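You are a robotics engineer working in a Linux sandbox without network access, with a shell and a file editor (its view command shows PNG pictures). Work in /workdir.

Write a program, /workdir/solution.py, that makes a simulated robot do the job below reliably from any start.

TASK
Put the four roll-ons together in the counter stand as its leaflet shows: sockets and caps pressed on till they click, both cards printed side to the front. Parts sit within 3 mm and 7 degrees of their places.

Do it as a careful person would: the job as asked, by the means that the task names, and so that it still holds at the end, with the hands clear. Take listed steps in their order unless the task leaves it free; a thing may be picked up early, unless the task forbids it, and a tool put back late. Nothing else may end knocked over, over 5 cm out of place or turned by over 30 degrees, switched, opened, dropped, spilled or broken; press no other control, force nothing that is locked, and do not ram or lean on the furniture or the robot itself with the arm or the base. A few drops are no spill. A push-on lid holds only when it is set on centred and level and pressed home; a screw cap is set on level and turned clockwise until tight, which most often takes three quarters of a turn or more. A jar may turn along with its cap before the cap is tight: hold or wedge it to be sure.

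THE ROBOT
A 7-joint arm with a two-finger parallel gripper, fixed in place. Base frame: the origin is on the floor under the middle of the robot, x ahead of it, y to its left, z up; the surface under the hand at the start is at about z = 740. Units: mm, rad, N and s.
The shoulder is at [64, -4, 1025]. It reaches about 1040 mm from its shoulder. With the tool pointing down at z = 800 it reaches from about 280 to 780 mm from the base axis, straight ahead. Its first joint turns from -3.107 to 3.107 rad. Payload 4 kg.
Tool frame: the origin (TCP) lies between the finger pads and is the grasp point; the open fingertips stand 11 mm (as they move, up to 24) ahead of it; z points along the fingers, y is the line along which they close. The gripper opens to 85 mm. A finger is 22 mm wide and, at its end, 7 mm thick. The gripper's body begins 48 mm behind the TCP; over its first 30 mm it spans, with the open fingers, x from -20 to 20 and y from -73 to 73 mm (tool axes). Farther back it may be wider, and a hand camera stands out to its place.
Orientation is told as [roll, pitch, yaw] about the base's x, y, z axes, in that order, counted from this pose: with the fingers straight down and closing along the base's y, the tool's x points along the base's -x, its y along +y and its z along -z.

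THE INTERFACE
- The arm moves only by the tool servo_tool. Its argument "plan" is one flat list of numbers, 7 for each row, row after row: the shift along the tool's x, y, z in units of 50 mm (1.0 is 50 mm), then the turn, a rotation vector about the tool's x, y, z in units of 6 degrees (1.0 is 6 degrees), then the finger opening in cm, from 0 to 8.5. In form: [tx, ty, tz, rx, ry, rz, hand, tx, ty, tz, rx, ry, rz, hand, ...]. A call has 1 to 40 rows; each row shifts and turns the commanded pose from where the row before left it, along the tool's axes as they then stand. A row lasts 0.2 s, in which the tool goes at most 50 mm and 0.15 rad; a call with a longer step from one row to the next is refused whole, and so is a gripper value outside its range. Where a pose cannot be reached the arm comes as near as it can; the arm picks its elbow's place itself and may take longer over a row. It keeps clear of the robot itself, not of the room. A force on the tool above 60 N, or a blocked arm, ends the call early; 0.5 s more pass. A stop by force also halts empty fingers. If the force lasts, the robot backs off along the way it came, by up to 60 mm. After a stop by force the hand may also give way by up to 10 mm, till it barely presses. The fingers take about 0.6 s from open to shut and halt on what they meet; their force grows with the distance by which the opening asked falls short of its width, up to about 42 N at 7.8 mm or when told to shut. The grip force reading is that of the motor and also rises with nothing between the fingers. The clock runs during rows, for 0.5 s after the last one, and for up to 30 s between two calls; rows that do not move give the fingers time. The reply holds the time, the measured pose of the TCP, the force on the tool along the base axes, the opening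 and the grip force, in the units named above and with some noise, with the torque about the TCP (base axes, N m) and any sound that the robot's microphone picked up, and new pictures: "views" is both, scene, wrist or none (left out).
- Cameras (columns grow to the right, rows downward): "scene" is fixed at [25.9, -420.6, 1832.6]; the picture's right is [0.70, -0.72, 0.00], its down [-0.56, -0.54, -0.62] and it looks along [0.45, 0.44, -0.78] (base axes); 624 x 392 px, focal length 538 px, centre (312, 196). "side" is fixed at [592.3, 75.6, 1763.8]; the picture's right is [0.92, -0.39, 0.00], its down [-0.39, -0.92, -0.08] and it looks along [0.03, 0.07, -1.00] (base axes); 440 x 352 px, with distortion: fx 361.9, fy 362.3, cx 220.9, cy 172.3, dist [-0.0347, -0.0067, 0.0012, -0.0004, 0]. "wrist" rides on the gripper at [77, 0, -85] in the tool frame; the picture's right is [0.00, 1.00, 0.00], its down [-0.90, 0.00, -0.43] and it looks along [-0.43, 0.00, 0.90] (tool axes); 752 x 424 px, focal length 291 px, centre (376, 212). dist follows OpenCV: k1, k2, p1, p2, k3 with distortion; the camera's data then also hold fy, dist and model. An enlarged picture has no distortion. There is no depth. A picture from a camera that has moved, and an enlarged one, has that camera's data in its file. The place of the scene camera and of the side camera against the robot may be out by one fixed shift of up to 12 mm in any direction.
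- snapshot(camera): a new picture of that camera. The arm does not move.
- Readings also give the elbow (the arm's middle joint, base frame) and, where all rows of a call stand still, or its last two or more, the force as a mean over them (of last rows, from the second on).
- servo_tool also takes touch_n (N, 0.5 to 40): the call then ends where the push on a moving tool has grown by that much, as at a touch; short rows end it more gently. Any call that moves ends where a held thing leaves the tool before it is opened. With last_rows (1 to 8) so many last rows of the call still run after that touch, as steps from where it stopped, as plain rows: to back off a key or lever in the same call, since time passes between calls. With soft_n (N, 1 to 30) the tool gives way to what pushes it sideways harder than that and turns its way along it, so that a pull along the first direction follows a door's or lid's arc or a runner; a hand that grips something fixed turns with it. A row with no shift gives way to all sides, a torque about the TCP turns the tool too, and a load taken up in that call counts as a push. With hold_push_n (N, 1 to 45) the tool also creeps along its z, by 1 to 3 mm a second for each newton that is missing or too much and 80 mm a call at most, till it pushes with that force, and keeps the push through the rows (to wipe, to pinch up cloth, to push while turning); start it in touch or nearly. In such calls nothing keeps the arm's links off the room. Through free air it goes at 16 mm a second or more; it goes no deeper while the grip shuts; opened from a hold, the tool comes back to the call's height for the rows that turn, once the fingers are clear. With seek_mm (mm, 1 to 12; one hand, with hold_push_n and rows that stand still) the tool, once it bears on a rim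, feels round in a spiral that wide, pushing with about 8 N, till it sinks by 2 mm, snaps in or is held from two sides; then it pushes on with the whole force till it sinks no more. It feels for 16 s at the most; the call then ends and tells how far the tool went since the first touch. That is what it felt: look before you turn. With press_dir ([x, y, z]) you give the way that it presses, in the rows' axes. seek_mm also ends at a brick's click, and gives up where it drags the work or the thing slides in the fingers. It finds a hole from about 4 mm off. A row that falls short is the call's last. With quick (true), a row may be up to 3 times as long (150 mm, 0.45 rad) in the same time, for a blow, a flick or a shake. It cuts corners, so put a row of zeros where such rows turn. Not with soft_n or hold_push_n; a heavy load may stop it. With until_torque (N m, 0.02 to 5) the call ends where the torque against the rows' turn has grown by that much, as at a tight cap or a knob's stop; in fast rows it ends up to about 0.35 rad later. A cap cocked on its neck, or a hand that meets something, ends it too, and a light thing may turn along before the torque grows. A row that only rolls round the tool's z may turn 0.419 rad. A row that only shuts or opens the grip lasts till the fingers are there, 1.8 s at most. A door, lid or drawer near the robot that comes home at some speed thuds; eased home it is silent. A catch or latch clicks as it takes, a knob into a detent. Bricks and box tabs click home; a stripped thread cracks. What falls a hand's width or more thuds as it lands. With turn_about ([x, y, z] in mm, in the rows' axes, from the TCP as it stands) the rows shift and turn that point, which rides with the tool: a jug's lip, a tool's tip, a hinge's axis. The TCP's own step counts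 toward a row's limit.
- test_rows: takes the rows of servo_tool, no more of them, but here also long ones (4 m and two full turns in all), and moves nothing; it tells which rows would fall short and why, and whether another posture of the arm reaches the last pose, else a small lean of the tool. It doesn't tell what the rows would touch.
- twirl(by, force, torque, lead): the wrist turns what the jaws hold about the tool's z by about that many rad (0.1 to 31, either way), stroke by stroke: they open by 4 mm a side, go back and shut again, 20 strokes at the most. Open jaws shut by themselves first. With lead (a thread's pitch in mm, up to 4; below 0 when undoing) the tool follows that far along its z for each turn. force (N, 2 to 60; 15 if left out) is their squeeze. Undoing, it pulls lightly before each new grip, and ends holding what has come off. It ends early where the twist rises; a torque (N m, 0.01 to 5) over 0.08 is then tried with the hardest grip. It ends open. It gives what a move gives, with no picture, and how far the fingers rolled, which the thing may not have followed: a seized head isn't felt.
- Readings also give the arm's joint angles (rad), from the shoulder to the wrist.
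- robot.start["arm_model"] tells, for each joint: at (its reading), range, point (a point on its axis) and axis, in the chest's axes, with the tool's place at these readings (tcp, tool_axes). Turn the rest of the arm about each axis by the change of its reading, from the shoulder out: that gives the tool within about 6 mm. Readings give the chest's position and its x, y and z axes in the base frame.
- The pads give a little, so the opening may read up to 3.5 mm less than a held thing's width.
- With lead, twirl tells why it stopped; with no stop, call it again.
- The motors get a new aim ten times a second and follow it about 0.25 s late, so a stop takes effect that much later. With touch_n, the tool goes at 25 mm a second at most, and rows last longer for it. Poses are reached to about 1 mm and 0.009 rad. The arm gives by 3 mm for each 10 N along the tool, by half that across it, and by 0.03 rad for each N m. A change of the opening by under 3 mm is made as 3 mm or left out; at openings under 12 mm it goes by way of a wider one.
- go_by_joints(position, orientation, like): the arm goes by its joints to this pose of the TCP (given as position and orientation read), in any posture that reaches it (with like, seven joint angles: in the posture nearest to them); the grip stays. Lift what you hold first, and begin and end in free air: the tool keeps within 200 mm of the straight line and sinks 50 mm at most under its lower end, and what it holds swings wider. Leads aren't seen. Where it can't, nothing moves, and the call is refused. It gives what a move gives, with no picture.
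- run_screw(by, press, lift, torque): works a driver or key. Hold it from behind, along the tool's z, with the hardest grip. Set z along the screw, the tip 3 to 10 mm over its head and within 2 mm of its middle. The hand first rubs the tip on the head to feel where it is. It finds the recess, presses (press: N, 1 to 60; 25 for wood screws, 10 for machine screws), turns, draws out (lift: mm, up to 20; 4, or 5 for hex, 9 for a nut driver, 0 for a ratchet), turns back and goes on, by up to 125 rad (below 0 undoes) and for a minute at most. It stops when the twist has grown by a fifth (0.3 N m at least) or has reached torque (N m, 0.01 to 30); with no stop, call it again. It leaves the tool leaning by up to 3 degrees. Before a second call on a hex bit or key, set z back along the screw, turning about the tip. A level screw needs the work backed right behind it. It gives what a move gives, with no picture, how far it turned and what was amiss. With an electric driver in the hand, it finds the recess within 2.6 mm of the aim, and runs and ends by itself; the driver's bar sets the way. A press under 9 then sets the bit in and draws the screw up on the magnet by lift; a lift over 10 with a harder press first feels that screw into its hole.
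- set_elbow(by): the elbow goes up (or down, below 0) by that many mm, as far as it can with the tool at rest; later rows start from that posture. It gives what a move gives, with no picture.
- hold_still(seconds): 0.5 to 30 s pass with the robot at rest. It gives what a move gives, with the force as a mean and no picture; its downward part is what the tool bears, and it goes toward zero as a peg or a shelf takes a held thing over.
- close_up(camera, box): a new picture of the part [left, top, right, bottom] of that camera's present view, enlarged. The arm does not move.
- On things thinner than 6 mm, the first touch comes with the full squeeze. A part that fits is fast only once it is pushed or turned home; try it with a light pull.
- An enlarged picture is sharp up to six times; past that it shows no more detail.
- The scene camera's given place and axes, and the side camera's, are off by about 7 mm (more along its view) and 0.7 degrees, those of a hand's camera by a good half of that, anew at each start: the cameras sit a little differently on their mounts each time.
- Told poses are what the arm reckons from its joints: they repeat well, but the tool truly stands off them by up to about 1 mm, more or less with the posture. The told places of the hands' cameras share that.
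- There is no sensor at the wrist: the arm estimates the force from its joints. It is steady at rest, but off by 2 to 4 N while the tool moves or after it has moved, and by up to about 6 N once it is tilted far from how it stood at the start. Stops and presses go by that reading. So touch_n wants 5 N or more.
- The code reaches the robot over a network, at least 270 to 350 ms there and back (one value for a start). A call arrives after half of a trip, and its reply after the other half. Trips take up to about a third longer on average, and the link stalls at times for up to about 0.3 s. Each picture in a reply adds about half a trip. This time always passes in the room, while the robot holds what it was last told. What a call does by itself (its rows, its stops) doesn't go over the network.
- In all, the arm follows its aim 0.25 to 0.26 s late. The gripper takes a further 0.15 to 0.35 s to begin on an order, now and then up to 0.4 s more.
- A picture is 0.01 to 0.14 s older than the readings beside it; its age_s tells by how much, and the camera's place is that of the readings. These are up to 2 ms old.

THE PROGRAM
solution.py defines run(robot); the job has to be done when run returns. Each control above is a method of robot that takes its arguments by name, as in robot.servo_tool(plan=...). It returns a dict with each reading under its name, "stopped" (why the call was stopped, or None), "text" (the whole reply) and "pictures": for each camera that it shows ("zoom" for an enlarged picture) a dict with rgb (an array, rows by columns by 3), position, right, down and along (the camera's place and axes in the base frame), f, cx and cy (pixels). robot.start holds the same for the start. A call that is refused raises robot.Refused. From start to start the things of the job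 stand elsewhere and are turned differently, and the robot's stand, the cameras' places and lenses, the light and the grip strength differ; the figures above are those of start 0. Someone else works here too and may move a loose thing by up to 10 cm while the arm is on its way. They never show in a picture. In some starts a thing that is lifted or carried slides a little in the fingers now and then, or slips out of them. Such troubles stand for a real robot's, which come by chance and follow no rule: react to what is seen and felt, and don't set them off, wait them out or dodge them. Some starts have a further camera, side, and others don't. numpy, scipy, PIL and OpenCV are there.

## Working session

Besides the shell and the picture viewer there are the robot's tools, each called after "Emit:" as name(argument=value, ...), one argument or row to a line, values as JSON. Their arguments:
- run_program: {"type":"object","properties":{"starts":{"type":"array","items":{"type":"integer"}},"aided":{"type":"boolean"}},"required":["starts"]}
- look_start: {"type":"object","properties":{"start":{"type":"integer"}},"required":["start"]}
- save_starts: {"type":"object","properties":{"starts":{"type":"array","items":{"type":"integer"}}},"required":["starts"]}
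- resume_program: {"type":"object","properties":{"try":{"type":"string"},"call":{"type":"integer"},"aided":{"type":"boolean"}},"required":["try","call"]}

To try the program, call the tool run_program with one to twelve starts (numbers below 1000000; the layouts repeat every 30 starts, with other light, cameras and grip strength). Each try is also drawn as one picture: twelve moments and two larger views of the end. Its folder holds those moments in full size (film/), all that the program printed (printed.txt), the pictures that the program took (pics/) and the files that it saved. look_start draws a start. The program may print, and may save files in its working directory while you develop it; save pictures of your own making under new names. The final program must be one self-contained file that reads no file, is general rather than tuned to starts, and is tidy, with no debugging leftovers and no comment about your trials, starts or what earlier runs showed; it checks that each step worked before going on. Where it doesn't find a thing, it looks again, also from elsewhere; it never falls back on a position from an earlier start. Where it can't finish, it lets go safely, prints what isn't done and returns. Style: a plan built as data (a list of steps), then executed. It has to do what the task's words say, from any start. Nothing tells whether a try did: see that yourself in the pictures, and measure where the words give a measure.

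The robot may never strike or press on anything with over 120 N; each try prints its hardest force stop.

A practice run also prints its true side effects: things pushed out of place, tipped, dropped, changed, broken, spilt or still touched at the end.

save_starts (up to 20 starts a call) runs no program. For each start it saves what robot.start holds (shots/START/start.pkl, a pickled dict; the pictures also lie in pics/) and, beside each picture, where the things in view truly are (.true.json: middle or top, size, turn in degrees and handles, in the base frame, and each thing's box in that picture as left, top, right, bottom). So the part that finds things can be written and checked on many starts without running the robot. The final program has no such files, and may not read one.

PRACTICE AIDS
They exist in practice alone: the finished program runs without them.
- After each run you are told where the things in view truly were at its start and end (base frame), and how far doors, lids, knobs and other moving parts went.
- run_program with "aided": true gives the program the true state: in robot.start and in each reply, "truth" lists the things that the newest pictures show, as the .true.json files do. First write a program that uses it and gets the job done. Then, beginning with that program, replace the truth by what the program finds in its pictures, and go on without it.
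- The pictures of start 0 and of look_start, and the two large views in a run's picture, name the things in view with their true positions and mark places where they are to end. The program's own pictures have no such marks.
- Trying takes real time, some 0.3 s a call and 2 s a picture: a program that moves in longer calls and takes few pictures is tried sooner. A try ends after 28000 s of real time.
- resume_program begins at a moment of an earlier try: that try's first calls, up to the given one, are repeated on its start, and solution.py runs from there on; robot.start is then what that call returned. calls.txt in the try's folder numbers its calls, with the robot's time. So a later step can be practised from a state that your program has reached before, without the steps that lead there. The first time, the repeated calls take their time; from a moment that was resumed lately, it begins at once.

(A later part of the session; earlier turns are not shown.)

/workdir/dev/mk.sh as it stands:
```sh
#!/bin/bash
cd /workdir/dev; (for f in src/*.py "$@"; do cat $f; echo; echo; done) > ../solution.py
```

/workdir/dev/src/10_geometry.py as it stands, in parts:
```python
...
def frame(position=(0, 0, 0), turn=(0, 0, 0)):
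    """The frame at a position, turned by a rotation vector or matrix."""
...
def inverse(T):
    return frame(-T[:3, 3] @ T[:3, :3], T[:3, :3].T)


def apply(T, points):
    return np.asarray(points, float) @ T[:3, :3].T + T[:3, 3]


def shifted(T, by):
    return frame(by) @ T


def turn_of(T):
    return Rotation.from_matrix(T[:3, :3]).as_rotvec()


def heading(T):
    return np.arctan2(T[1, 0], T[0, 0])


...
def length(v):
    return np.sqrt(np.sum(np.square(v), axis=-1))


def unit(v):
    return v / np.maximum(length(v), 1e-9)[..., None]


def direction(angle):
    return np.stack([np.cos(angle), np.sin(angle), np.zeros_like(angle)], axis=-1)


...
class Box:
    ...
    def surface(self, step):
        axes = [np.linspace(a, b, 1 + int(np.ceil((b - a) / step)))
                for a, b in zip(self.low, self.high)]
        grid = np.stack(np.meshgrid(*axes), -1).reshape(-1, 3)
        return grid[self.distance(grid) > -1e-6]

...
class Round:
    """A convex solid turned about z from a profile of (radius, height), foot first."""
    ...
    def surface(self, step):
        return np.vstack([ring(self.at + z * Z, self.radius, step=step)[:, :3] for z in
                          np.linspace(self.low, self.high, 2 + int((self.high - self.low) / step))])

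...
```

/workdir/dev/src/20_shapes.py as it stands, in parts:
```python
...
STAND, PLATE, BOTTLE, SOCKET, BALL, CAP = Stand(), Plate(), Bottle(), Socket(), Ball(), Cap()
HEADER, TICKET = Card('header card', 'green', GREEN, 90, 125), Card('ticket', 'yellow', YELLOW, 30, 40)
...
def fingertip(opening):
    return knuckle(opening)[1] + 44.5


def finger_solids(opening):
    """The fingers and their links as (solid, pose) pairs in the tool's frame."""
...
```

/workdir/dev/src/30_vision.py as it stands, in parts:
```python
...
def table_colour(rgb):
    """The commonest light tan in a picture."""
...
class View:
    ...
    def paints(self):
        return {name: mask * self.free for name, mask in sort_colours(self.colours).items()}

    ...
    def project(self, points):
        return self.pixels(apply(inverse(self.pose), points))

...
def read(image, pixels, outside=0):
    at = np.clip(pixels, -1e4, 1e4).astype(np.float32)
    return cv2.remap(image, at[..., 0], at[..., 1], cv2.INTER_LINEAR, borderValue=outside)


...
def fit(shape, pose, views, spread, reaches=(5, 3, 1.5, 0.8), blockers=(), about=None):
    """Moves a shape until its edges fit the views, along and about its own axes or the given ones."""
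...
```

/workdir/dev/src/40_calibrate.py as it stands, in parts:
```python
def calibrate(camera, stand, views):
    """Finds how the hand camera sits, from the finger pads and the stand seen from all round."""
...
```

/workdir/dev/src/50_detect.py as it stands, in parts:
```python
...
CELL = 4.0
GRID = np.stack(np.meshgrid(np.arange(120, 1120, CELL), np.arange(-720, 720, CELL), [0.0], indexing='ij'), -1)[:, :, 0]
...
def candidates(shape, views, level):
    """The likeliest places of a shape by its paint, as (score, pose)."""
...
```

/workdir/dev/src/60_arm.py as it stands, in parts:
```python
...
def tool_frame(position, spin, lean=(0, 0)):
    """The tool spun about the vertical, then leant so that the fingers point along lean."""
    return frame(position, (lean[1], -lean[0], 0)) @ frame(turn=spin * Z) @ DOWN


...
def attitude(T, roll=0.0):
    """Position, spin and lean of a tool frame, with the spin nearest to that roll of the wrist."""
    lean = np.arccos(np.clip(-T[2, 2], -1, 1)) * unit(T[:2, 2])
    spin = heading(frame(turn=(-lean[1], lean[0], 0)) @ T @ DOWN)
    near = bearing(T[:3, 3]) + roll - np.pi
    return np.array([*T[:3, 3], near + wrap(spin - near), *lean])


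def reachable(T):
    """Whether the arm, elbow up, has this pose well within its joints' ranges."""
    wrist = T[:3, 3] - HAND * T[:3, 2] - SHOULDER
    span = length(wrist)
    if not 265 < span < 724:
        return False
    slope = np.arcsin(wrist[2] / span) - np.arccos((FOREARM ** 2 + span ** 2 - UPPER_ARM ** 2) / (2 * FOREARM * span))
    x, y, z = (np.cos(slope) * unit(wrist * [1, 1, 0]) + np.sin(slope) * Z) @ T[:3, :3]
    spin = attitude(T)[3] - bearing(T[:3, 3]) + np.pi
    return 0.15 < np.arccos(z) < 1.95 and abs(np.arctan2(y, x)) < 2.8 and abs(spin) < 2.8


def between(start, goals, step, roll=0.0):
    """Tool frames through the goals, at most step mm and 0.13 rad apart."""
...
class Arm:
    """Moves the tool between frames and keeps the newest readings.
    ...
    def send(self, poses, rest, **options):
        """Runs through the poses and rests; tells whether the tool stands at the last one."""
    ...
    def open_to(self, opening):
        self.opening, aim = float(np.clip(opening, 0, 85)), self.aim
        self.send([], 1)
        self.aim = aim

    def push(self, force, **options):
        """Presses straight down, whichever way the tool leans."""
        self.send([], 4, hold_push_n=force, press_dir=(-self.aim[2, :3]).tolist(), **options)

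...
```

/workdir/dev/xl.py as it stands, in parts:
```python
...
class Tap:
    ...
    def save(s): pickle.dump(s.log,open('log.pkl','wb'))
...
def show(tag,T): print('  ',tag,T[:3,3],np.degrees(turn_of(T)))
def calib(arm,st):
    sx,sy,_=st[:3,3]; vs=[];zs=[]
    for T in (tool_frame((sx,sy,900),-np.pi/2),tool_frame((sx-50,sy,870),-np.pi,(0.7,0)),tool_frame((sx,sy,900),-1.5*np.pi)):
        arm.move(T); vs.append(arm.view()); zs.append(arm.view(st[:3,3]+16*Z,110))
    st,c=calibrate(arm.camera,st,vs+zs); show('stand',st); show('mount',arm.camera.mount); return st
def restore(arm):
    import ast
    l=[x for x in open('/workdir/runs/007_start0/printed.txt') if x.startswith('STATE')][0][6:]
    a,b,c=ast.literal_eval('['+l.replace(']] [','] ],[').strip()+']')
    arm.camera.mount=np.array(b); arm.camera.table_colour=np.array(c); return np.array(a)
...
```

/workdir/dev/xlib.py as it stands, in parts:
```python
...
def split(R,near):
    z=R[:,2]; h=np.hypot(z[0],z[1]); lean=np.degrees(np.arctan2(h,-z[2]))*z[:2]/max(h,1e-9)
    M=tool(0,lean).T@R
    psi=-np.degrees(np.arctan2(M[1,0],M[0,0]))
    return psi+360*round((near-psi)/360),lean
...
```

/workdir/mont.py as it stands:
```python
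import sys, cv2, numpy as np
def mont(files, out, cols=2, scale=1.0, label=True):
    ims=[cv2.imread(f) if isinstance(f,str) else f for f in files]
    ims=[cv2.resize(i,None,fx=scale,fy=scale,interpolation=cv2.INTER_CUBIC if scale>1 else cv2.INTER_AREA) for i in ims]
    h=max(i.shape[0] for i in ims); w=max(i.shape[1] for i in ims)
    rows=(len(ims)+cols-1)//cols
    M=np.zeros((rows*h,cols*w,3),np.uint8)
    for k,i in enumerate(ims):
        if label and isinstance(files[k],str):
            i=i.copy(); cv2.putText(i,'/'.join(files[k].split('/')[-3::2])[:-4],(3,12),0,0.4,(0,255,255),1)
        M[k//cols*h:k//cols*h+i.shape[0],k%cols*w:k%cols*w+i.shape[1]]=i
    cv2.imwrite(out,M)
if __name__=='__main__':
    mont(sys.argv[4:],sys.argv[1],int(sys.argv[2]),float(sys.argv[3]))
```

View /workdir/v/a.png

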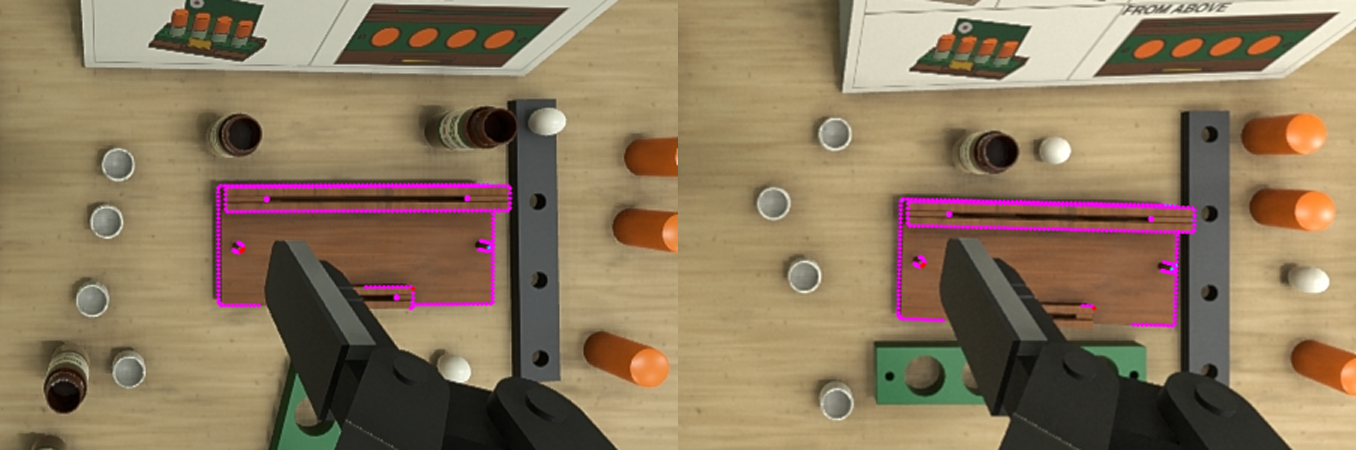

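```bash
cd /workdir/dev && cat >> src/20_shapes.py <<'E'


HAND_BODY = np.vstack([solid.surface(14) for solid in (
    Round([(42, -140), (42, -80)]), Round([(46, -310), (46, -140)]), Box((55, 107), (-22, 22), (-116, -73)),
    Box((-65, -35), (-22, 22), (-130, -85)), Box((40, 85), (-45, 45), (-185, -140)))])


@lru_cache(None)
def hand_points(opening):
    """Points all over the hand, in the tool's frame."""
    return np.vstack([apply(pose, solid.surface(13)) for solid, pose in finger_solids(opening)] + [HAND_BODY])
E
cat >> src/50_detect.py <<'E'


class Thing:
    def __init__(self, shape, pose):
        self.shape, self.pose = shape, pose

    @property
    def solids(self):
        return [(solid, self.pose) for solid in self.shape.solids]

    @property
    def middle(self):
        return apply(self.pose, self.shape.height / 2 * Z)

    @property
    def size(self):
        return length(np.array([*self.shape.outline, self.shape.height / 2]))

    def distance(self, points):
        local = apply(inverse(self.pose), points)
        return np.min([solid.distance(local) for solid in self.shape.solids], axis=0)


def rack(card):
    """What hides the foot of a card that stands in its rack."""
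    return [(Box((-300, 300), (-10, 10), (-8, 23)), card)]


def identify(shape, place, views, blockers):
    """The best fit of a shape near a place that its paint suggests."""
    if isinstance(shape, Card):
        starts = [place @ frame((x, 0, 8)) for x in (0, -shape.half / 3, shape.half / 3)]
        starts = [fit(shape, s, views, (20, 20, 0, 0.03, 0, 0.3), shape.half / np.array([3, 4.5, 7, 11]), rack(s)).pose
                  for s in starts]
        fits = [fit(shape, s, views, (5, 5, 0, 0.03, 0, 0.1), (5, 3, 1.5), blockers + rack(s)) for s in starts]
    else:
        starts = [place, place @ frame(turn=np.pi * Z)] if shape is STAND else [place]
        spread = (10, 10, 5 * (shape is BALL), 0, 0, 0.2 * (not shape.turned))
        fits = [fit(shape, s, views, spread, (8, 5, 3, 1.5), blockers) for s in starts]
    return max(fits, key=lambda f: f.share)


class Bench:
    """What is known of the table: the parts, and how high anything else may stand."""

    def __init__(self):
        self.level, self.loose, self.built = 740.0, [], {}
        self.cells = GRID[::2, ::2]
        self.clutter = np.full(self.cells.shape[:2], np.inf)

    def things(self, *without):
        return [t for t in self.loose + list(self.built.values()) if t not in without]

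    def blockers(self, *without):
        return [solid for thing in self.things(*without) for solid in thing.solids]

    def carve(self, view):
        """Wherever the table shows, nothing stands in the line of sight."""
        table = cv2.erode(cv2.medianBlur(view.paints['table'], 3), np.ones((5, 5)))
        for z in np.arange(0, min(320, view.pose[2, 3] - self.level - 50), 10):
            free = read(table, view.project(self.cells + (self.level + z) * Z)) > 0.5
            self.clutter[free] = np.minimum(self.clutter[free], z)
        for thing in self.things():
            self.clutter[thing.distance(self.cells + thing.pose[2, 3] * Z + 10 * Z) < 12] = 0

    def search(self, shapes, views):
        """Replaces what is known of these loose parts by what the views show."""
        self.loose = [t for t in self.loose if t.shape not in shapes]
        found = []
        for shape in shapes:
            for score, place in candidates(shape, views, self.level):
                best = identify(shape, place, views, self.blockers())
                if best.share > 0.45 and best.seen > 40:
                    found.append((score * best.share, Thing(shape, best.pose)))
        for _, thing in sorted(found, key=lambda f: -f[0]):
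            known = self.things()
            if (sum(t.shape is thing.shape for t in known) < thing.shape.count
                    and all(t.distance(thing.middle * [1, 1, 0] + (self.level + 12) * Z) > 5 for t in known)):
                self.loose.append(thing)

    def risk(self, poses, points, without=()):
        """For each pose, how badly the points carried by it crowd what is on the table."""
        points = np.array([apply(pose, points) for pose in poses])
        risk = 1000.0 * (points[..., 2].min(1) < self.level + 1)
        for thing in self.things(*without):
            near = length(points - thing.middle) < thing.size + 25
            gaps = np.full(near.shape, np.inf)
            gaps[near] = thing.distance(points[near])
            risk += (np.maximum(14 - gaps.min(1), 0) / 4) ** 2 + 1000 * (gaps.min(1) < 1)
        cell = np.round((points[..., :2] - self.cells[0, 0, :2]) / (2 * CELL)).astype(int)
        i, j = np.moveaxis(np.clip(cell, 0, np.array(self.clutter.shape) - 1), -1, 0)
        for size, above, weight in ((1, 0, 1.0), (3, 5, 0.2), (5, 15, 0.05)):
            heights = ndimage.maximum_filter(self.clutter, size)[i, j]
            risk += weight * np.sum((heights > 0) & (points[..., 2] < self.level + heights + above), axis=1)
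        return risk
E
cat > src/70_job.py <<'E'
# ---------------------------------------------------------------- the plan

# width: between the pads; pinch: height of the grip; lowest: height of the fingertips;
# depth: how far it goes into its seat; slack: how far above home it may come to rest;
# press: the forces tried in turn until it clicks; lean: its tilt to the front as it goes in.
Handling = namedtuple('Handling', 'width pinch lowest depth slack press lean', defaults=((), 0.0))
HANDLING = {
    PLATE: Handling(width=16, pinch=11, lowest=3.5, depth=12, slack=3),
    BOTTLE: Handling(width=37, pinch=38, lowest=22, depth=16, slack=3),
    SOCKET: Handling(width=30.5, pinch=14, lowest=7, depth=8, slack=3, press=(28, 34, 40)),
    BALL: Handling(width=25, pinch=12.5, lowest=6.5, depth=14, slack=11),
    CAP: Handling(width=36.5, pinch=24, lowest=9, depth=28, slack=3.5, press=(20, 28, 36)),
    HEADER: Handling(width=3, pinch=113, lowest=99, depth=16, slack=3),
    TICKET: Handling(width=3, pinch=35, lowest=30, depth=10, slack=3, lean=0.17),
}

# The part goes to the place 'at' in the frame of the part named by 'on'.
Step = namedtuple('Step', 'name shape on at')


def make_plan():
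    """The leaflet's steps in their order; each row is filled from its middle outward."""
    wells = (1, 2, 0, 3)
    plan = [Step('plate', PLATE, 'stand', (0, 0, STAND.deck))]
    plan += [Step(f'bottle {n + 1}', BOTTLE, 'plate', (PLATE.wells[n], 0, 0)) for n in wells]
    plan += [Step(f'socket {n + 1}', SOCKET, f'bottle {n + 1}', (0, 0, 56)) for n in wells]
    plan += [Step(f'ball {n + 1}', BALL, f'socket {n + 1}', (0, 0, 6.5)) for n in wells]
    plan += [Step(f'cap {n + 1}', CAP, f'socket {n + 1}', (0, 0, -4)) for n in wells]
    plan += [Step('header card', HEADER, 'stand', (0, 45, STAND.deck))]
    plan += [Step('ticket', TICKET, 'stand', (0, -46, STAND.deck))]
    return plan


# ---------------------------------------------------------------- choosing grips and routes

class Trouble(Exception):
    """A step did not go as planned."""


def turns(shape):
    """The turns about its own z that leave a part looking the same."""
    return np.radians(np.arange(0, 360, 15) if shape.turned else (0, 180) if shape is PLATE else (0,))


def grips(shape):
    """The ways to hold a part, as (the tool's pose in the part's frame, its pitch)."""
    how = HANDLING[shape]
    spins = turns(shape) + np.pi / 2 * (shape is PLATE) if not isinstance(shape, Card) else (0, np.pi)
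    steepest = 15 if shape is PLATE else 60
    for spin, pitch in itertools.product(spins, np.radians(np.arange(-steepest, steepest + 1, 15))):
        aside = 7 * np.sin(pitch)
        inside = (how.pinch - how.lowest - (11 - abs(aside)) * abs(np.sin(pitch))) / np.cos(pitch)
        if inside > 2:
            grip = (tool_frame(how.pinch * Z, spin) @ frame(turn=pitch * Y)
                    @ frame((aside, 0, inside - fingertip(how.width))))
            if Thing(shape, np.eye(4)).distance(apply(grip, HAND_BODY)).min() > 5:
                yield grip, pitch


def raised(pose, by):
    return shifted(pose, by * Z)


def clearing(shape):
    """How far above its grip the hand waits before it takes a part."""
    return max(shape.height - HANDLING[shape].lowest + 12, 32)


def routes(start, goal, middle):
    """Ways from start to goal: higher or lower, and more or less drawn toward the table's middle."""
    for rise, pull in itertools.product((0, 25, 50, 90, 140, 200), (0, 60, 130)):
        z = max(start[2, 3], goal[2, 3]) + rise
        ends = [raised(pose, z - pose[2, 3]) for pose in (start, goal)]
        inner = [shifted(pose, pull * unit((middle - pose[:3, 3]) * [1, 1, 0])) for pose in ends]
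        yield [pose for pose in (ends[0], *inner, ends[1]) if reachable(pose)] + [goal], rise / 50 + pull / 100


# ---------------------------------------------------------------- doing the job

class Job:
    def __init__(self, robot):
        self.arm, self.bench = Arm(robot), Bench()
        self.middle = np.array([480.0, 40, 0])
        self.held = self.grip = None

    # -------- getting about

    def travel(self, goal):
        """Takes the hand, with what it holds, to the goal by the safest short route."""
        arm, points = self.arm, hand_points(round(self.arm.opening))
        if self.held:
            points = np.vstack([points] + [apply(inverse(self.grip), s.surface(10)) for s in self.held.shape.solids])
        best = None
        for route, effort in routes(arm.aim, goal, self.middle):
            if best is None or effort < best[0]:
                poses = between(arm.aim, route, 30, arm.roll)
                cost = effort + self.bench.risk(poses, points).sum() + 50 * sum(not reachable(p, 0.5) for p in poses)
                best = (cost, route) if best is None or cost < best[0] else best
        note('travel', round(best[0], 1), len(best[1]), goal[:3, 3], np.degrees(attitude(goal)[3:]))
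        if not arm.move(*best[1], step=30 if self.held else 45):
            raise Trouble(f'the hand did not get where it was sent ({arm.stopped})')

    def look(self):
        view = self.arm.view()
        self.bench.carve(view)
        return view

    def look_from(self, poses):
        """A picture from each of the poses that the hand can safely take."""
        views = []
        for pose in poses:
            if reachable(pose) and self.bench.risk([pose], hand_points(85))[0] < 5:
                self.travel(pose)
                views.append(self.look())
        return views

    # -------- finding things

    def first_look(self):
        """Learns the table's colour and width from high over its middle."""
        arm = self.arm
        arm.raise_elbow()
        arm.open_to(85)
        arm.move(tool_frame((520, 40, 1070), -np.pi, (0.44, 0)))
        view = arm.view()
        arm.camera.table_colour = table_colour(view.rgb)
        self.bench.carve(view)
        bare = self.bench.cells[self.bench.clutter == 0]
        self.sides = np.clip(np.percentile(bare[:, 1], (0.5, 99.5)) + (160, -160), -300, 400)
        self.middle[1] = self.sides.mean()
        return view

    def survey(self, turn=0):
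        """Pictures of the whole table; each turn takes them from other places."""
        shift, z = 50 * direction(2.4 * turn) * (turn > 0), 1050 - 30 * (turn % 3)
        ys = np.linspace(self.sides[0], self.sides[1] - abs(shift[1]), 3)
        spots = [(400, y, z) for y in ys] + [(660 - abs(shift[0]), y, z) for y in ys[::-1]]
        views = []
        for spot in spots:
            self.arm.move(raised(self.arm.aim, max(0, z - self.arm.aim[2, 3])), tool_frame(spot + shift, -np.pi, (0.44, 0)))
            views.append(self.look())
        return views

    def prepare(self):
        """Finds the stand, calibrates the camera on it and finds the parts."""
        arm, bench = self.arm, self.bench
        views = [self.first_look()] + self.survey()
        bench.search([STAND], views)
        if not bench.loose:
            raise Trouble('no stand in sight')
        stand = bench.built['stand'] = bench.loose.pop()
        close = []
        for offset, spin, lean in (((0, 0, 160), -0.5, 0), ((-50, 0, 130), -1, 0.7), ((0, 0, 160), -1.5, 0)):
            self.travel(tool_frame(stand.pose[:3, 3] + offset, spin * np.pi, (lean, 0)))
            close += [arm.view(), arm.view(stand.middle, 110)]
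        stand.pose, counts = calibrate(arm.camera, stand.pose, close[::2] + close[1::2] + views)
        bench.level = stand.pose[2, 3]
        bench.clutter[:] = np.inf
        bench.search(list(HANDLING), views + close[::2])
        for view in views + close[::2]:
            bench.carve(view)
        note('found', [(t.shape.name, t.pose[:2, 3].round().tolist()) for t in bench.things()])

    def check_stand(self):
        """Follows the stand, and all that is built on it, to where the hand's camera sees it."""
        bench, stand = self.bench, self.bench.built['stand']
        held = [(s, self.arm.pose @ inverse(self.grip)) for s in self.held.shape.solids] if self.held else []
        found = fit(STAND, stand.pose, [self.arm.view()], (2, 2, 0, 0, 0, 0.01), (4, 2, 1, 0.6), bench.blockers(stand) + held)
        note('stand', round(found.share, 2), found.seen, (inverse(stand.pose) @ found.pose)[:2, 3])
        if found.share < 0.35:
            raise Trouble('the stand is not where it was')
        move = found.pose @ inverse(stand.pose)
        for thing in bench.built.values():
            thing.pose = move @ thing.pose

    def check_grip(self):
        """Measures how the held part sits in the fingers."""
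        arm, shape = self.arm, self.held.shape
        if abs(arm.width - HANDLING[shape].width) > min(4, HANDLING[shape].width / 2):
            raise Trouble(f'the {shape.name} is not in the fingers')
        self.held.pose = arm.pose @ inverse(self.grip)
        view = arm.view(self.held.middle, self.held.size + 10)
        found = fit(shape, view.tool @ inverse(self.grip), [view], (3, 1, 3, 0.01, 0.06, 0.01), (5, 3, 1.5, 0.8, 0.5),
                    about=view.tool @ frame(15 * Z))
        change = inverse(view.tool) @ found.pose @ self.grip
        note('grip', round(found.share, 2), found.seen, change[:3, 3], np.degrees(turn_of(change)))
        if found.share > 0.45:
            self.grip = inverse(found.pose) @ view.tool

    # -------- taking a part

    def seat_of(self, step, turn):
        return self.bench.built[step.on].pose @ frame(step.at, turn * Z)

    def entry(self, step, turn, gap):
        """The part's pose on its way in, gap mm from home."""
        how = HANDLING[step.shape]
        return self.seat_of(step, turn) @ frame(how.depth * Z / 2, how.lean * X) @ frame((gap - how.depth / 2) * Z)

    def choose(self, step):
        """The part, the grip on it and its turn in the seat that leave the hand most room."""
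        bench, shape, how = self.bench, step.shape, HANDLING[step.shape]
        options = []
        for thing, (grip, pitch) in itertools.product([t for t in bench.loose if t.shape is shape], list(grips(shape))):
            pose = thing.pose @ grip
            if reachable(pose) and reachable(raised(pose, clearing(shape))):
                options.append((thing, grip, pitch))
        if not options:
            raise Trouble(f'no {shape.name} within reach')
        placings, best = {}, None
        for thing, grip, pitch in options:
            cost = (pitch / 0.26) ** 2
            if best is None or cost < best[0]:
                if pitch not in placings or not shape.turned:
                    placings[pitch] = self.placings(step, grip)
                cost += bench.risk([thing.pose @ grip], hand_points(round(how.width + 16)), [thing])[0]
                for risk, pose in placings[pitch]:
                    total = cost + risk + 0.3 * abs(attitude(pose)[3] - attitude(thing.pose @ grip)[3])
                    if best is None or total < best[0]:
                        turn = heading(inverse(self.entry(step, 0, 0)) @ pose @ inverse(grip))
                        best = (total, thing, grip, turn)
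        if best is None or best[0] > 1000:
            raise Trouble(f'no room to handle a {shape.name}')
        note('choose', round(best[0], 1), best[1].pose[:3, 3], np.degrees(attitude(best[1].pose @ best[2])[3:]))
        return best[1:]

    def placings(self, step, grip):
        """The tool's poses at which a part so held can be set in, with their risks."""
        how = HANDLING[step.shape]
        poses = [self.entry(step, turn, 0) @ grip for turn in turns(step.shape)
                 if all(reachable(self.entry(step, turn, gap) @ grip) for gap in (0, how.depth + 20))]
        under = [t for t in self.bench.built.values() if t.shape.turned and length((t.pose - self.seat_of(step, 0))[:2, 3]) < 9]
        return list(zip(self.bench.risk(poses, hand_points(round(how.width + 10)), under), poses)) if poses else []

    def take(self, thing, grip):
        """Looks at the part from just above, grips it and lifts it."""
        arm, shape, how = self.arm, thing.shape, HANDLING[thing.shape]
        arm.open_to(how.width + (28 if shape is PLATE else 16))
        self.travel(raised(thing.pose @ grip, clearing(shape)))
        views = [self.look(), arm.view(thing.middle, thing.size + 10)]
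        card = isinstance(shape, Card)
        spread = (6, 6, 4 * (shape is BALL), 0.05 * card, 0, 0.05 * (not shape.turned))
        found = fit(shape, thing.pose, views, spread, blockers=self.bench.blockers(thing) + rack(thing.pose) * card)
        note('found', round(found.share, 2), found.seen, (inverse(thing.pose) @ found.pose)[:3, 3])
        if found.share < 0.55:
            raise Trouble(f'the {shape.name} is not where it was')
        thing.pose = found.pose
        above = raised(thing.pose @ grip, clearing(shape))
        arm.move(raised(above, -7), thing.pose @ grip, step=5, touch_n=8)
        if length((arm.pose - thing.pose @ grip)[:3, 3]) > 2.5:
            arm.move(above)
            raise Trouble(f'the fingers met something beside the {shape.name}')
        arm.open_to(0)
        self.bench.loose.remove(thing)
        self.held, self.grip = thing, inverse(thing.pose) @ arm.pose
        if not arm.move(above, step=10):
            raise Trouble(f'the {shape.name} did not come up ({arm.stopped})')
        self.check_grip()

    # -------- setting a part in

    def gap(self, step, turn):
        return (inverse(self.entry(step, turn, 0)) @ self.arm.pose @ inverse(self.grip))[2, 3]

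    def insert(self, step, turn):
        """Lowers the held part into its seat, trying a little aside where it meets an edge."""
        arm, how = self.arm, HANDLING[step.shape]
        self.travel(self.entry(step, turn, how.depth + 20) @ self.grip)
        self.check_stand()
        for aside in [0 * X, 0 * X] + list(1.6 * direction(np.radians([0, 180, 90, 270, 45, 225, 135, 315]))):
            self.check_grip()
            way = [self.entry(step, turn, gap) @ frame(aside) @ self.grip for gap in (how.depth + 5, -4)]
            arm.move(way[0], step=10)
            arm.move(way[1], step=3, touch_n=6)
            note('gap', round(self.gap(step, turn), 1), (inverse(self.entry(step, turn, 0)) @ arm.pose @ inverse(self.grip))[:2, 3])
            if self.gap(step, turn) < how.slack:
                return
            arm.move(way[0], step=10)
        raise Trouble(f'the {step.shape.name} does not go in')

    def press(self, step):
        """Presses the held part home; tells whether it clicked."""
        for force in HANDLING[step.shape].press:
            if not self.arm.clicked():
                self.arm.push(force)
                note('press', force, self.arm.heard, round(self.gap(step, 0), 1))
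        return self.arm.clicked()

    def release(self, step, turn):
        arm, how = self.arm, HANDLING[step.shape]
        away = self.entry(step, turn, 0)[:3, 2] * clearing(step.shape)
        arm.open_to(how.width + (20 if step.shape is PLATE else 10))
        self.held = None
        arm.move(shifted(arm.aim, away), step=10)

    def check_seated(self, step, turn):
        """Measures the part in its seat and enters it as built."""
        shape, seat = step.shape, self.seat_of(step, turn)
        thing = Thing(shape, seat)
        view = self.arm.view(thing.middle, thing.size + 10)
        card = isinstance(shape, Card)
        starts = [seat @ frame(turn=a * X) for a in ((0, 5 / shape.height, -5 / shape.height) if card else (0,))]
        spread = (1.5, 0.5 if card else 1.5, 1.5, 0.1 * card, 0, 0.01 * (not shape.turned))
        blockers = [s for t in self.bench.things() if t.distance(thing.middle) > 4 for s in t.solids]
        found = max((fit(shape, s, [view], spread, (3, 1.5, 0.8, 0.5), blockers) for s in starts), key=lambda f: f.share)
        off = inverse(seat) @ found.pose
        note('seated', round(found.share, 2), found.seen, off[:3, 3], np.degrees(turn_of(off)))
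        if found.share < 0.4 or length(off[:3, 3]) > 3.5:
            raise Trouble(f'the {shape.name} is not in its seat')
        thing.pose = found.pose if card else shifted(seat, seat[:3, :2] @ off[:2, 3])
        self.bench.built[step.name] = thing

    def straighten(self, step):
        """Nudges a card that leans in its slot until it stands free on its foot."""
        arm, shape, how = self.arm, step.shape, HANDLING[step.shape]
        for _ in range(4):
            seat = self.seat_of(step, 0)
            top = apply(inverse(seat) @ self.bench.built[step.name].pose, shape.height * Z)[1]
            note('top', round(top, 1))
            if abs(top) < 2:
                return
            arm.open_to(16)
            attitude_now = inverse(self.entry(step, 0, 0)) @ arm.aim
            tips = frame(turn=2.2 * how.lean * X) @ frame(turn=attitude_now[:3, :3]) @ frame(-fingertip(16) * Z)
            over, start, end = (seat @ frame((0, y, shape.height + z)) @ tips for y, z in
                                ((top, 8), (top, -4), (-np.sign(top) * (8 * np.cos(2.2 * how.lean) - 1.4), -4)))
            arm.move(over, step=10)
            arm.move(start, end, step=1.5, touch_n=6)
            arm.move(seat @ frame((0, 0, shape.height - 4)) @ tips, step=2)
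            arm.move(seat @ frame((0, 0, shape.height + 6)) @ tips, step=5)
            arm.move(self.entry(step, 0, clearing(shape)) @ self.grip, step=10)
            del self.bench.built[step.name]
            self.check_seated(step, 0)
        raise Trouble(f'the {shape.name} leans')

    def mount(self, step):
        thing, grip, turn = self.choose(step)
        self.take(thing, grip)
        self.arm.heard.clear()
        self.insert(step, turn)
        clicked = self.press(step)
        self.release(step, turn)
        self.check_seated(step, turn)
        if isinstance(step.shape, Card):
            self.straighten(step)


def run(robot):
    job = Job(robot)
    job.prepare()
    for step in make_plan():
        note('====', step.name)
        job.mount(step)
    job.arm.move(raised(job.arm.aim, 100))
E
python3 - <<'E'
p='src/60_arm.py'; s=open(p).read()
s=s.replace('''def reachable(T):
    """Whether the arm, elbow up, has this pose well within its joints' ranges."""''','''def reachable(T, margin=1.0):
    """Whether the arm, elbow up, has this pose within its joints' ranges, with a margin."""''')
s=s.replace("if not 265 < span < 724:","if not 243 + 22 * margin < span < 734 - 10 * margin:")
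s=s.replace("return 0.15 < np.arccos(z) < 1.95 and abs(np.arctan2(y, x)) < 2.8 and abs(spin) < 2.8","return 0.15 * margin < np.arccos(z) < 2.04 - 0.1 * margin and max(abs(np.arctan2(y, x)), abs(spin)) < 3.1 - 0.3 * margin")
s=s.replace('''    def push(self''','''    def raise_elbow(self):
        self.take(self.robot.set_elbow(by=400))
        self.aim = self.pose

    def clicked(self):
        return any(word in sound for sound in self.heard for word in ('snap', 'click'))

    def push(self''')
open(p,'w').write(s)
E
cat > dbg.py <<'E'
# development harness
import pickle, os, time, traceback
np.set_printoptions(suppress=True, precision=1, linewidth=250)
_LOG=open('notes.txt','w'); _R=[None]
def note(*a): print('%4d'%(_R[0].n if _R[0] else 0),*a,file=_LOG,flush=True)
class Tap:
    def __init__(s, robot): s.r=robot; s.start=robot.start; s.Refused=robot.Refused; s.log=[]; s.n=0; s.truth=[]
    def __getattr__(s, name):
        def call(**kw):
            r=getattr(s.r,name)(**kw); s.n+=1
            s.log.append((name,kw,{k:v for k,v in r.items() if k not in('pictures',)}))
            if 'truth' in r: s.truth=r['truth']
            odd={k:v for k,v in r.items() if 'stopped' not in k and k not in("joints allow a turn about the tool's z of",'mean force','text','t','position','orientation','ft_force','moment','width','finger_force','joint angles','elbow','chest position','chest axes','pictures','arm_model','truth')}
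            if r.get('stopped') and 'changed by as much' not in r['stopped']: odd['stopped']=r['stopped']
            if odd and odd!={'heard':'snap'} and name in('servo_tool','hold_still'): note('   !!',r['t'],r['position'],r['width'],odd)
            return r
        return call
_run=run
def run(robot):
    tap=_R[0]=Tap(robot); t0=time.time()
    try: _run(tap)
    except Exception as e:
        note(traceback.format_exc()); print('EXC',repr(e))
    finally:
        note('end, real',round(time.time()-t0),'cpu',round(time.process_time())); pickle.dump(tap.log,open('calls.pkl','wb'))
E
./mk.sh dbg.py
```

```text
(no output)
```

Emit:
run_program(
  starts=[0],
)

```text
start 0: the program ran to its end; ended at 711 s after 359 calls; force stops 0; side effects: none; picture: runs/014_start0/film.png
truly, at the start (base frame, mm): wooden counter stand middle [615.0, 120.0, 756.0], turned -90.0 degrees; green well plate middle [464.0, 150.0, 748.0], turned 65.0 degrees; green header card middle [678.0, 467.0, 810.0], turned 2.0 degrees; yellow ticket middle [544.0, 460.0, 768.0], turned 2.0 degrees; brown roll-on bottle middle [617.0, 369.0, 772.0], turned 122.0 degrees; white roller ball middle [510.0, -184.0, 752.0], turned 31.0 degrees; brown roll-on bottle middle [452.0, 400.0, 772.0], turned 119.0 degrees; white roller ball middle [771.0, -160.0, 752.0], turned -103.0 degrees; brown roll-on bottle middle [717.0, 382.0, 772.0], turned 1.0 degrees; white roller ball middle [712.0, 253.0, 752.0], turned -112.0 degrees; brown roll-on bottle middle [844.0, 378.0, 772.0], turned 86.0 degrees; white roller ball middle [724.0, 171.0, 752.0], turned -45.0 degrees; white ball socket middle [514.0, 373.0, 750.0], turned -82.0 degrees; orange cap middle [447.0, -140.0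, 760.0], turned -120.0 degrees; white ball socket middle [534.0, 319.0, 750.0], turned 29.0 degrees; orange cap middle [569.0, -140.0, 760.0], turned -81.0 degrees
truly, at the end (base frame, mm): wooden counter stand middle [615.0, 120.0, 756.0], turned -90.0 degrees; green well plate middle [616.0, 121.0, 764.0], turned 90.0 degrees; green header card middle [657.0, 120.0, 818.0], turned -90.0 degrees; yellow ticket middle [544.0, 460.0, 768.0], turned 2.0 degrees; brown roll-on bottle middle [616.0, 148.0, 788.0], turned 32.0 degrees; white roller ball middle [617.0, 93.0, 831.0], turned 32.0 degrees; brown roll-on bottle middle [617.0, 94.0, 788.0], turned 119.0 degrees; white roller ball middle [617.0, 203.0, 831.0], turned -83.0 degrees; brown roll-on bottle middle [617.0, 40.0, 788.0], turned 1.0 degrees; white roller ball middle [616.0, 40.0, 831.0], turned -141.0 degrees; brown roll-on bottle middle [617.0, 203.0, 788.0], turned 11.0 degrees; white roller ball middle [616.0, 148.0, 831.0], turned -46.0 degrees; white ball socket middle [617.0, 40.0, 822.0], turned -82.0 degrees; orange cap middle [617.0, 94.0, 828.0], turned -120.0 degrees; white ball socket middle [617.0, 203.0, 822.0], turned 29.0 degrees; orange cap middle [616.0, 148.0, 828.0], turned -51.0 degrees
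EXC Trouble('the header card leans')
```

```bash
cd /workdir && cat runs/014_start0/notes.txt | cut -c1-250 | head -150
```

```text
  16 travel 1.5 5 [614.1 123.8 900. ] [-90.   0.  -0.]
  19 travel 42.1 5 [564.1 123.8 870. ] [-180.    40.1   -0. ]
  22 travel 22.2 5 [614.1 123.8 900. ] [-270.   -0.    0.]
  25 found [('ball', [711.0, 252.0]), ('cap', [447.0, -140.0]), ('ball', [770.0, -159.0]), ('cap', [568.0, -140.0]), ('ball', [510.0, -184.0]), ('ball', [723.0, 171.0]), ('cap', [701.0, -187.0]), ('cap', [628.0, -127.0]), ('socket', [513.0, 372.0]), 
  25 ==== plate
  25 choose 6.5 [463.2 149.7 739.5] [-204.5   -0.     0. ]
  26 travel 0.0 5 [463.2 149.7 799.5] [-204.5   -0.     0. ]
  29 found 0.97 780 [ 0.1 -0.3  0. ]
  33 grip 0.78 336 [ 0.1 -0.3  0.2] [-0.  -0.3  0. ]
  33 travel 0.0 5 [614.  120.  815.7] [-179.8    0.    -0. ]
  35 stand 0.79 229 [-0.   0.4]
  36 grip 0.78 336 [-0.1 -0.1  0. ] [-0.1 -0.  -0.1]
  38 gap -0.3 [-0.1 -0.1]
  41 seated 0.81 383 [ 0.  -0.2 -0.3] [0.  0.  0.2]
  41 ==== bottle 2
  41 choose 2.7 [451.2 400.3 739.5] [-195.   -0.    0.]
  42 travel 0.0 5 [451.2 400.3 838.6] [-195.   -0.    0.]
  45 found 0.83 362 [ 0.9 -0.6  0. ]
  49 grip 0.95 183 [ 0.1  0.4 -0. ] [-0.1 -0.2 -0. ]
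  49 travel 0.0 5 [614.4  93.  836.3] [-195.    0.   -0.]
  51 stand 0.93 241 [ 0.  -0.4]
  52 grip 0.9 183 [-0.  0.  0.] [-0.1  0.  -0. ]
  54 gap 0.1 [0.2 0.2]
  57 seated 0.9 184 [0.6 0.  0. ] [ 0.  0. -0.]
  57 ==== bottle 3
  57 choose 5.1 [616.3 368.6 739.5] [-150.    13.     7.5]
  58 travel 0.6 5 [615.8 368.3 840.7] [-150.    13.     7.5]
  61 found 0.67 220 [ 0.3 -0.5  0. ]
  65 grip 0.75 157 [-0.   0.6  0.2] [ 0.  -0.1 -0. ]
  65 travel 0.3 5 [614.  147.3 839.8] [-240.1    7.4  -13.1]
  67 stand 1.0 175 [0. 0.]
  68 grip 0.77 158 [-0.1  0.   0.1] [0.1 0.  0. ]
  70 gap -0.5 [0.2 0.1]
  73 seated 0.9 105 [-0.4  0.5 -0.7] [0. 0. 0.]
  73 ==== bottle 1
  73 choose 4.4 [716.1 381.6 739.5] [-300.     7.5   13. ]
  74 travel 0.0 5 [715.8 381.1 840.7] [-300.     7.5   13. ]
  77 found 0.88 402 [ 0.7 -0.8  0. ]
  81 grip 0.92 207 [0.2 0.6 0.4] [0.  0.1 0. ]
  81 travel 1.0 5 [614.2  38.8 839.6] [-299.7    7.6   13. ]
  83 stand 0.87 180 [-0.4  0.2]
  84 grip 0.95 203 [ 0.1  0.  -0.1] [-0. -0.  0.]
  86 gap -0.0 [-0.7  0.2]
  89 seated 0.92 201 [-0.6  0.4  0.1] [ 0.  0. -0.]
  89 ==== bottle 4
  89 choose 31.8 [843.3 377.3 739.5] [ 0. 45.  0.]
  90 travel 23.5 5 [842.2 377.3 839.6] [ 0. 45.  0.]
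  94 found 0.85 428 [-0.9 -0.8  0. ]
  98 grip 0.87 210 [-0.   0.3  1.2] [ 0. -0. -0.]
  98 travel 4.8 5 [613.9 203.9 838.9] [-75.1  11.7 -43.2]
 100 stand 0.51 189 [-0.2 -0.1]
 101 grip 0.85 210 [-0.1  0.   0.1] [ 0.   0.2 -0. ]
 103 gap -0.1 [-0.4  0.4]
 106 seated 0.91 213 [-1.1  0.7 -0.8] [0. 0. 0.]
 106 ==== socket 2
 106 choose 0.0 [613.  298.4 739.5] [-135.   -0.   -0.]
 107 travel 0.1 5 [613.  298.4 802.2] [-135.   -0.   -0.]
 110 found 0.96 358 [0.4 0.4 0. ]
 114 grip 0.73 159 [-0.5 -0.1  0.5] [-0.  -0.3  0. ]
 114 travel 0.0 5 [615.5  93.8 871.1] [-135.3    0.     0. ]
 116 stand 0.99 187 [-0.  0.]
 117 grip 0.6 159 [ 0.1  0.  -0.2] [0.1 0.1 0. ]
 119 gap 0.9 [-0.3 -0.3]
 120 press 28 ['snap'] -0.5
 124 seated 0.97 178 [ 0.2 -0.2 -0.2] [0. 0. 0.]
 124 ==== socket 3
 124 choose 0.0 [694.7 317.5 739.5] [-135.   -0.   -0.]
 125 travel 0.5 3 [694.7 317.5 802.2] [-135.   -0.   -0.]
 128 found 0.96 356 [0.7 0.  0. ]
 132 grip 0.67 159 [-0.5  0.1  0.7] [-0.  -0.3 -0. ]
 132 travel 0.6 4 [615.4 148.4 870.8] [-135.1    0.     0. ]
 134 stand 0.89 261 [ 0. -0.]
 135 grip 0.61 159 [ 0.2  0.  -0.3] [0.  0.1 0. ]
 137 gap 1.0 [ 0.1 -0.1]
 138 press 28 ['snap'] -0.1
 142 seated 0.97 178 [ 0.7 -0.4  0.1] [ 0.  0. -0.]
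 142 ==== socket 1
 142 choose 0.0 [513.2 372.  739.5] [-285.    0.    0.]
 143 travel 0.0 5 [513.2 372.  802.2] [-285.    0.    0.]
 146 found 0.84 356 [0.3 0.2 0. ]
 150 grip 0.62 159 [-0.2  0.1  0.5] [-0.1 -0.2 -0. ]
 150 travel 0.5 5 [613.9  39.6 871.2] [-285.1   -0.    -0. ]
 152 stand 0.98 200 [ 0.7 -0.2]
 153 grip 0.62 160 [ 0.1  0.  -0.1] [0.  0.1 0. ]
 155 gap 0.7 [0.4 0.2]
 156 press 28 ['snap'] -0.7
 160 seated 0.81 178 [ 2.5  0.6 -0.2] [0. 0. 0.]
 160 ==== socket 4
 160 choose 0.0 [533.2 318.6 739.5] [-225.   -0.    0.]
 161 travel 0.0 5 [533.2 318.6 802.2] [-225.   -0.    0.]
 164 found 0.91 356 [0.5 0.1 0. ]
 168 grip 0.57 159 [-0.3  0.3  0.6] [-0.1 -0.4  0. ]
 168 travel 0.0 5 [614.5 202.1 870.8] [-225.    0.   -0.]
 170 stand 0.97 159 [-0.3  0.3]
 171 grip 0.53 159 [ 0.  -0.  -0.1] [-0.1  0.1 -0. ]
 173 gap 0.8 [0.1 0.1]
 174 press 28 ['snap'] -0.8
 178 seated 0.84 178 [ 1.   0.3 -0.3] [0. 0. 0.]
 178 ==== ball 2
 178 choose 0.0 [ 509.7 -183.6  739.7] [-270.    0.    0.]
 179 travel 0.0 5 [ 509.7 -183.6  802.3] [-270.    0.    0.]
 182 found 1.0 156 [-0.   0.1 -0.4]
 186 grip 0.68 69 [ 0.1 -0.4  0.1] [0. 0. 0.]
 186 travel 0.0 5 [615.5  92.9 882.8] [-269.9   -0.    -0. ]
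 188 stand 0.95 173 [0.5 0.1]
 189 grip 0.57 68 [ 0.  -0.1 -0.1] [0. 0. 0.]
 191 gap 6.0 [0.6 0.3]
 194 seated 0.6 78 [-0.4  1.  -0.5] [0. 0. 0.]
 194 ==== ball 3
 194 choose 1.2 [722.8 171.  740.1] [-45.   10.6 -10.6]
 195 travel 1.0 5 [720.3 173.5 804.7] [-45.   10.6 -10.6]
 198 found 1.0 156 [ 0.1 -0.1 -0.7]
 202 grip 0.21 68 [-0.   0.9 -3.3] [-0.   0.2  0. ]
 202 travel 0.2 5 [613.8 148.5 885. ] [-44.8  10.5 -10.5]
 204 stand 0.99 171 [-0.8 -0.6]
 205 grip 0.71 68 [-0.1  0.   0.4] [-0. -0.  0.]
 207 gap 4.9 [0.1 0.4]
 210 seated 0.58 78 [ 0.4  0.5 -0.8] [0. 0. 0.]
 210 ==== ball 1
 210 choose 1.2 [710.6 252.2 739.8] [-15.   14.5  -3.9]
 211 travel 0.0 5 [707.2 253.1 804.5] [-15.   14.5  -3.9]
 214 found 1.0 156 [ 0.2 -0.  -0.4]
 218 grip 0.39 70 [-0.1  0.1  0.5] [-0. -0.  0.]
 218 travel 0.5 5 [613.2  42.5 884.8] [-45.1  10.5 -10.6]
 220 stand 1.0 114 [ 0.1 -0.1]
 221 grip 0.6 68 [ 0.6 -0.2 -0.1] [ 0.   0.1 -0. ]
 223 gap 5.7 [-0.5  0.2]
 226 seated 0.56 78 [ 0.2 -0.6 -0.7] [0. 0. 0.]
 226 ==== ball 4
 226 choose 1.2 [ 770.1 -159.1  739.8] [-345.    14.5    3.9]
 227 travel 0.2 5 [ 766.7 -160.   804.4] [-345.    14.5    3.9]
 231 found 1.0 156 [ 0.6 -0.9 -1. ]
 235 grip 0.81 68 [ 0.8 -0.8 -0.8] [ 0.   0.2 -0. ]
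 235 travel 0.5 5 [613.8 201.1 884.6] [-314.8   10.6   10.6]
 237 stand 1.0 107 [0.4 0.6]
 238 grip 0.76 68 [-0.1  0.   0.2] [-0. -0.  0.]
 240 gap 6.2 [ 1.  -0.4]
 243 seated 0.6 78 [ 0.1 -0.1 -0.9] [ 0.  0. -0.]
 243 ==== cap 2
 243 choose 0.0 [ 446.9 -140.2  739.5] [-120.   -0.   -0.]
 244 travel 0.0 5 [ 446.9 -140.2  814.2] [-120.   -0.   -0.]
 247 found 0.99 291 [0.1 1.3 0. ]
 251 grip 0.69 148 [-1.  -0.3  0.9] [-0.2 -0.3 -0. ]
 251 travel 0.1 5 [615.7  93.2 888.8] [-120.2    0.     0. ]
 253 stand 0.96 200 [-0.7  0.2]
 254 grip 0.7 148 [ 0.  0. -0.] [-0.1 -0.  -0. ]
 256 gap 0.1 [-0.2  0.4]
 257 press 20 ['snap'] -1.3
 261 seated 0.89 146 [ 1.3  1.  -0.1] [0. 0. 0.]
 261 ==== cap 3
```

```bash
cd /workdir; tail -n +180 runs/014_start0/notes.txt | cut -c1-200 | grep -v '^  File\|^    [a-z_]'; cd runs/014_start0/pics; python3 ../../../mont.py ../../../v/a.png 3 0.55 $(ls *zoom.png | tail -6)
```

```text
 310 gap -0.0 [ 1.  -0.4]
 311 press 20 ['snap'] -1.7
 315 seated 0.85 149 [ 0.2  1.1 -0.3] [0. 0. 0.]
 315 ==== header card
 315 choose 170.2 [677.1 464.4 747.6] [-176.9   45.1    0.2]
 316 travel 433.8 5 [672.9 468.7 909.5] [-176.9   45.1    0.2]
 319 found 1.0 168 [-0.9 -0.6  0. ]
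 323 grip 1.0 93 [1.7 0.3 1.2] [ 0.1 -1.5 -0.1]
 323 travel 977.8 5 [659.6 126.1 916.3] [-270.    -0.2  -46.6]
 325 stand 0.93 90 [-0.1  0.4]
 326 grip 0.99 93 [ 0.4 -0.2 -0.4] [-0.1 -0.2 -0. ]
 328 gap 1.7 [-0.7 -0.6]
 331 seated 0.95 88 [-0.6 -1.3 -0.6] [ 0.7  0.  -0.1]
 331 top -2.9
 338 seated 0.91 88 [-0.2 -0.6 -0.6] [-2.3  0.   0.1]
 338 top 4.4
 345 seated 0.92 88 [-0.5 -0.4 -0.5] [1.5 0.  0.1]
 345 top -3.6
 352 seated 0.95 88 [-0.1 -0.6 -0.7] [-3.4  0.   0.1]
 352 top 6.9
 359 seated 0.9 88 [-0.4 -0.2 -0.4] [2.5 0.  0.2]
 359 Traceback (most recent call last):
         ~~~~^^^^^
    ~~~~~~~~~^^^^^^
    ~~~~~~~~~~~~~~~^^^^^^
<run_path>.Trouble: the header card leans

 359 end, real 612 cpu 30
```

View /workdir/v/a.png

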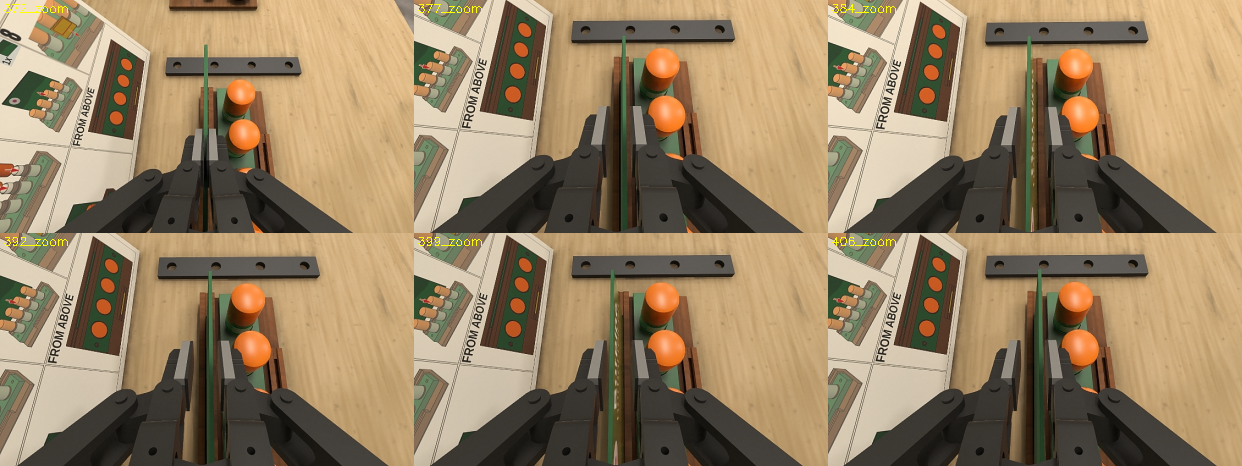

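```bash
cd /workdir/dev && tail -6 ../runs/012_start0/calls.txt && sed -i 's/^def calib(arm,st):/def _calib(arm,st):/' xl.py && cat > e7.py <<'E'
def note(*a): print(*a)
def run(robot):
    robot=Tap(robot); arm=Arm(robot); st=restore(arm); st=st@frame((0.3,0.3,0))
    def tr(w): print([(t['centre'],t['tilt']) for t in robot.truth if t['name'].split()[-1]==w])
    def corral(shape,seat,lean,y=0,z=-4,w=6):
        return seat@frame((0,y,shape.height+z),lean*X)@tool_frame((0,0,0),-np.pi)@frame(-fingertip(w)*Z)
    def measure(shape,seat):
        v=arm.view(apply(seat,shape.height*.6*Z),shape.half+20)
        f=max((fit(shape,seat@frame(turn=a/shape.height*X),[v],(1.5,.5,1.5,.1,0,.01),(3,1.5,.8,.5)) for a in (0,5,-5)),key=lambda f:f.share)
        show('%s %.2f'%(shape.name,f.share),inverse(seat)@f.pose); tr(shape.name.split()[-1]); return apply(inverse(seat)@f.pose,shape.height*Z)[1]
    try:
        arm.opening=0
        arm.open_to(6); arm.send([],2)
        for shape,seat,lean in ((TICKET,st@frame((0,-46,16)),.23),(HEADER,st@frame((0,45,16)),0)):
            for k in range(3):
                if k or shape is HEADER:
                    arm.move(raised(arm.aim,60)); arm.open_to(16); arm.move(corral(shape,seat,lean*1.4,0,60),corral(shape,seat,lean*1.4,0,20)); top=measure(shape,seat)
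                    arm.move(corral(shape,seat,lean*1.4,top,-4),step=5); arm.open_to(6)
                    arm.move(corral(shape,seat,lean*1.4,-5 if k==1 or lean else 5,-4),step=1.5)
                arm.move(corral(shape,seat,lean),step=1,rest=5)
                arm.move(corral(shape,seat,lean,0,3),step=1,rest=0)
                arm.move(corral(shape,seat,lean,0,20),step=10,rest=4); measure(shape,seat)
    finally: robot.save()
E
./mk.sh xl.py e7.py
```

```text
177 325.2 s close_up
178 327.8 s servo_tool
179 328.2 s close_up
180 330.2 s servo_tool
181 332.3 s servo_tool
182 332.7 s close_up
```

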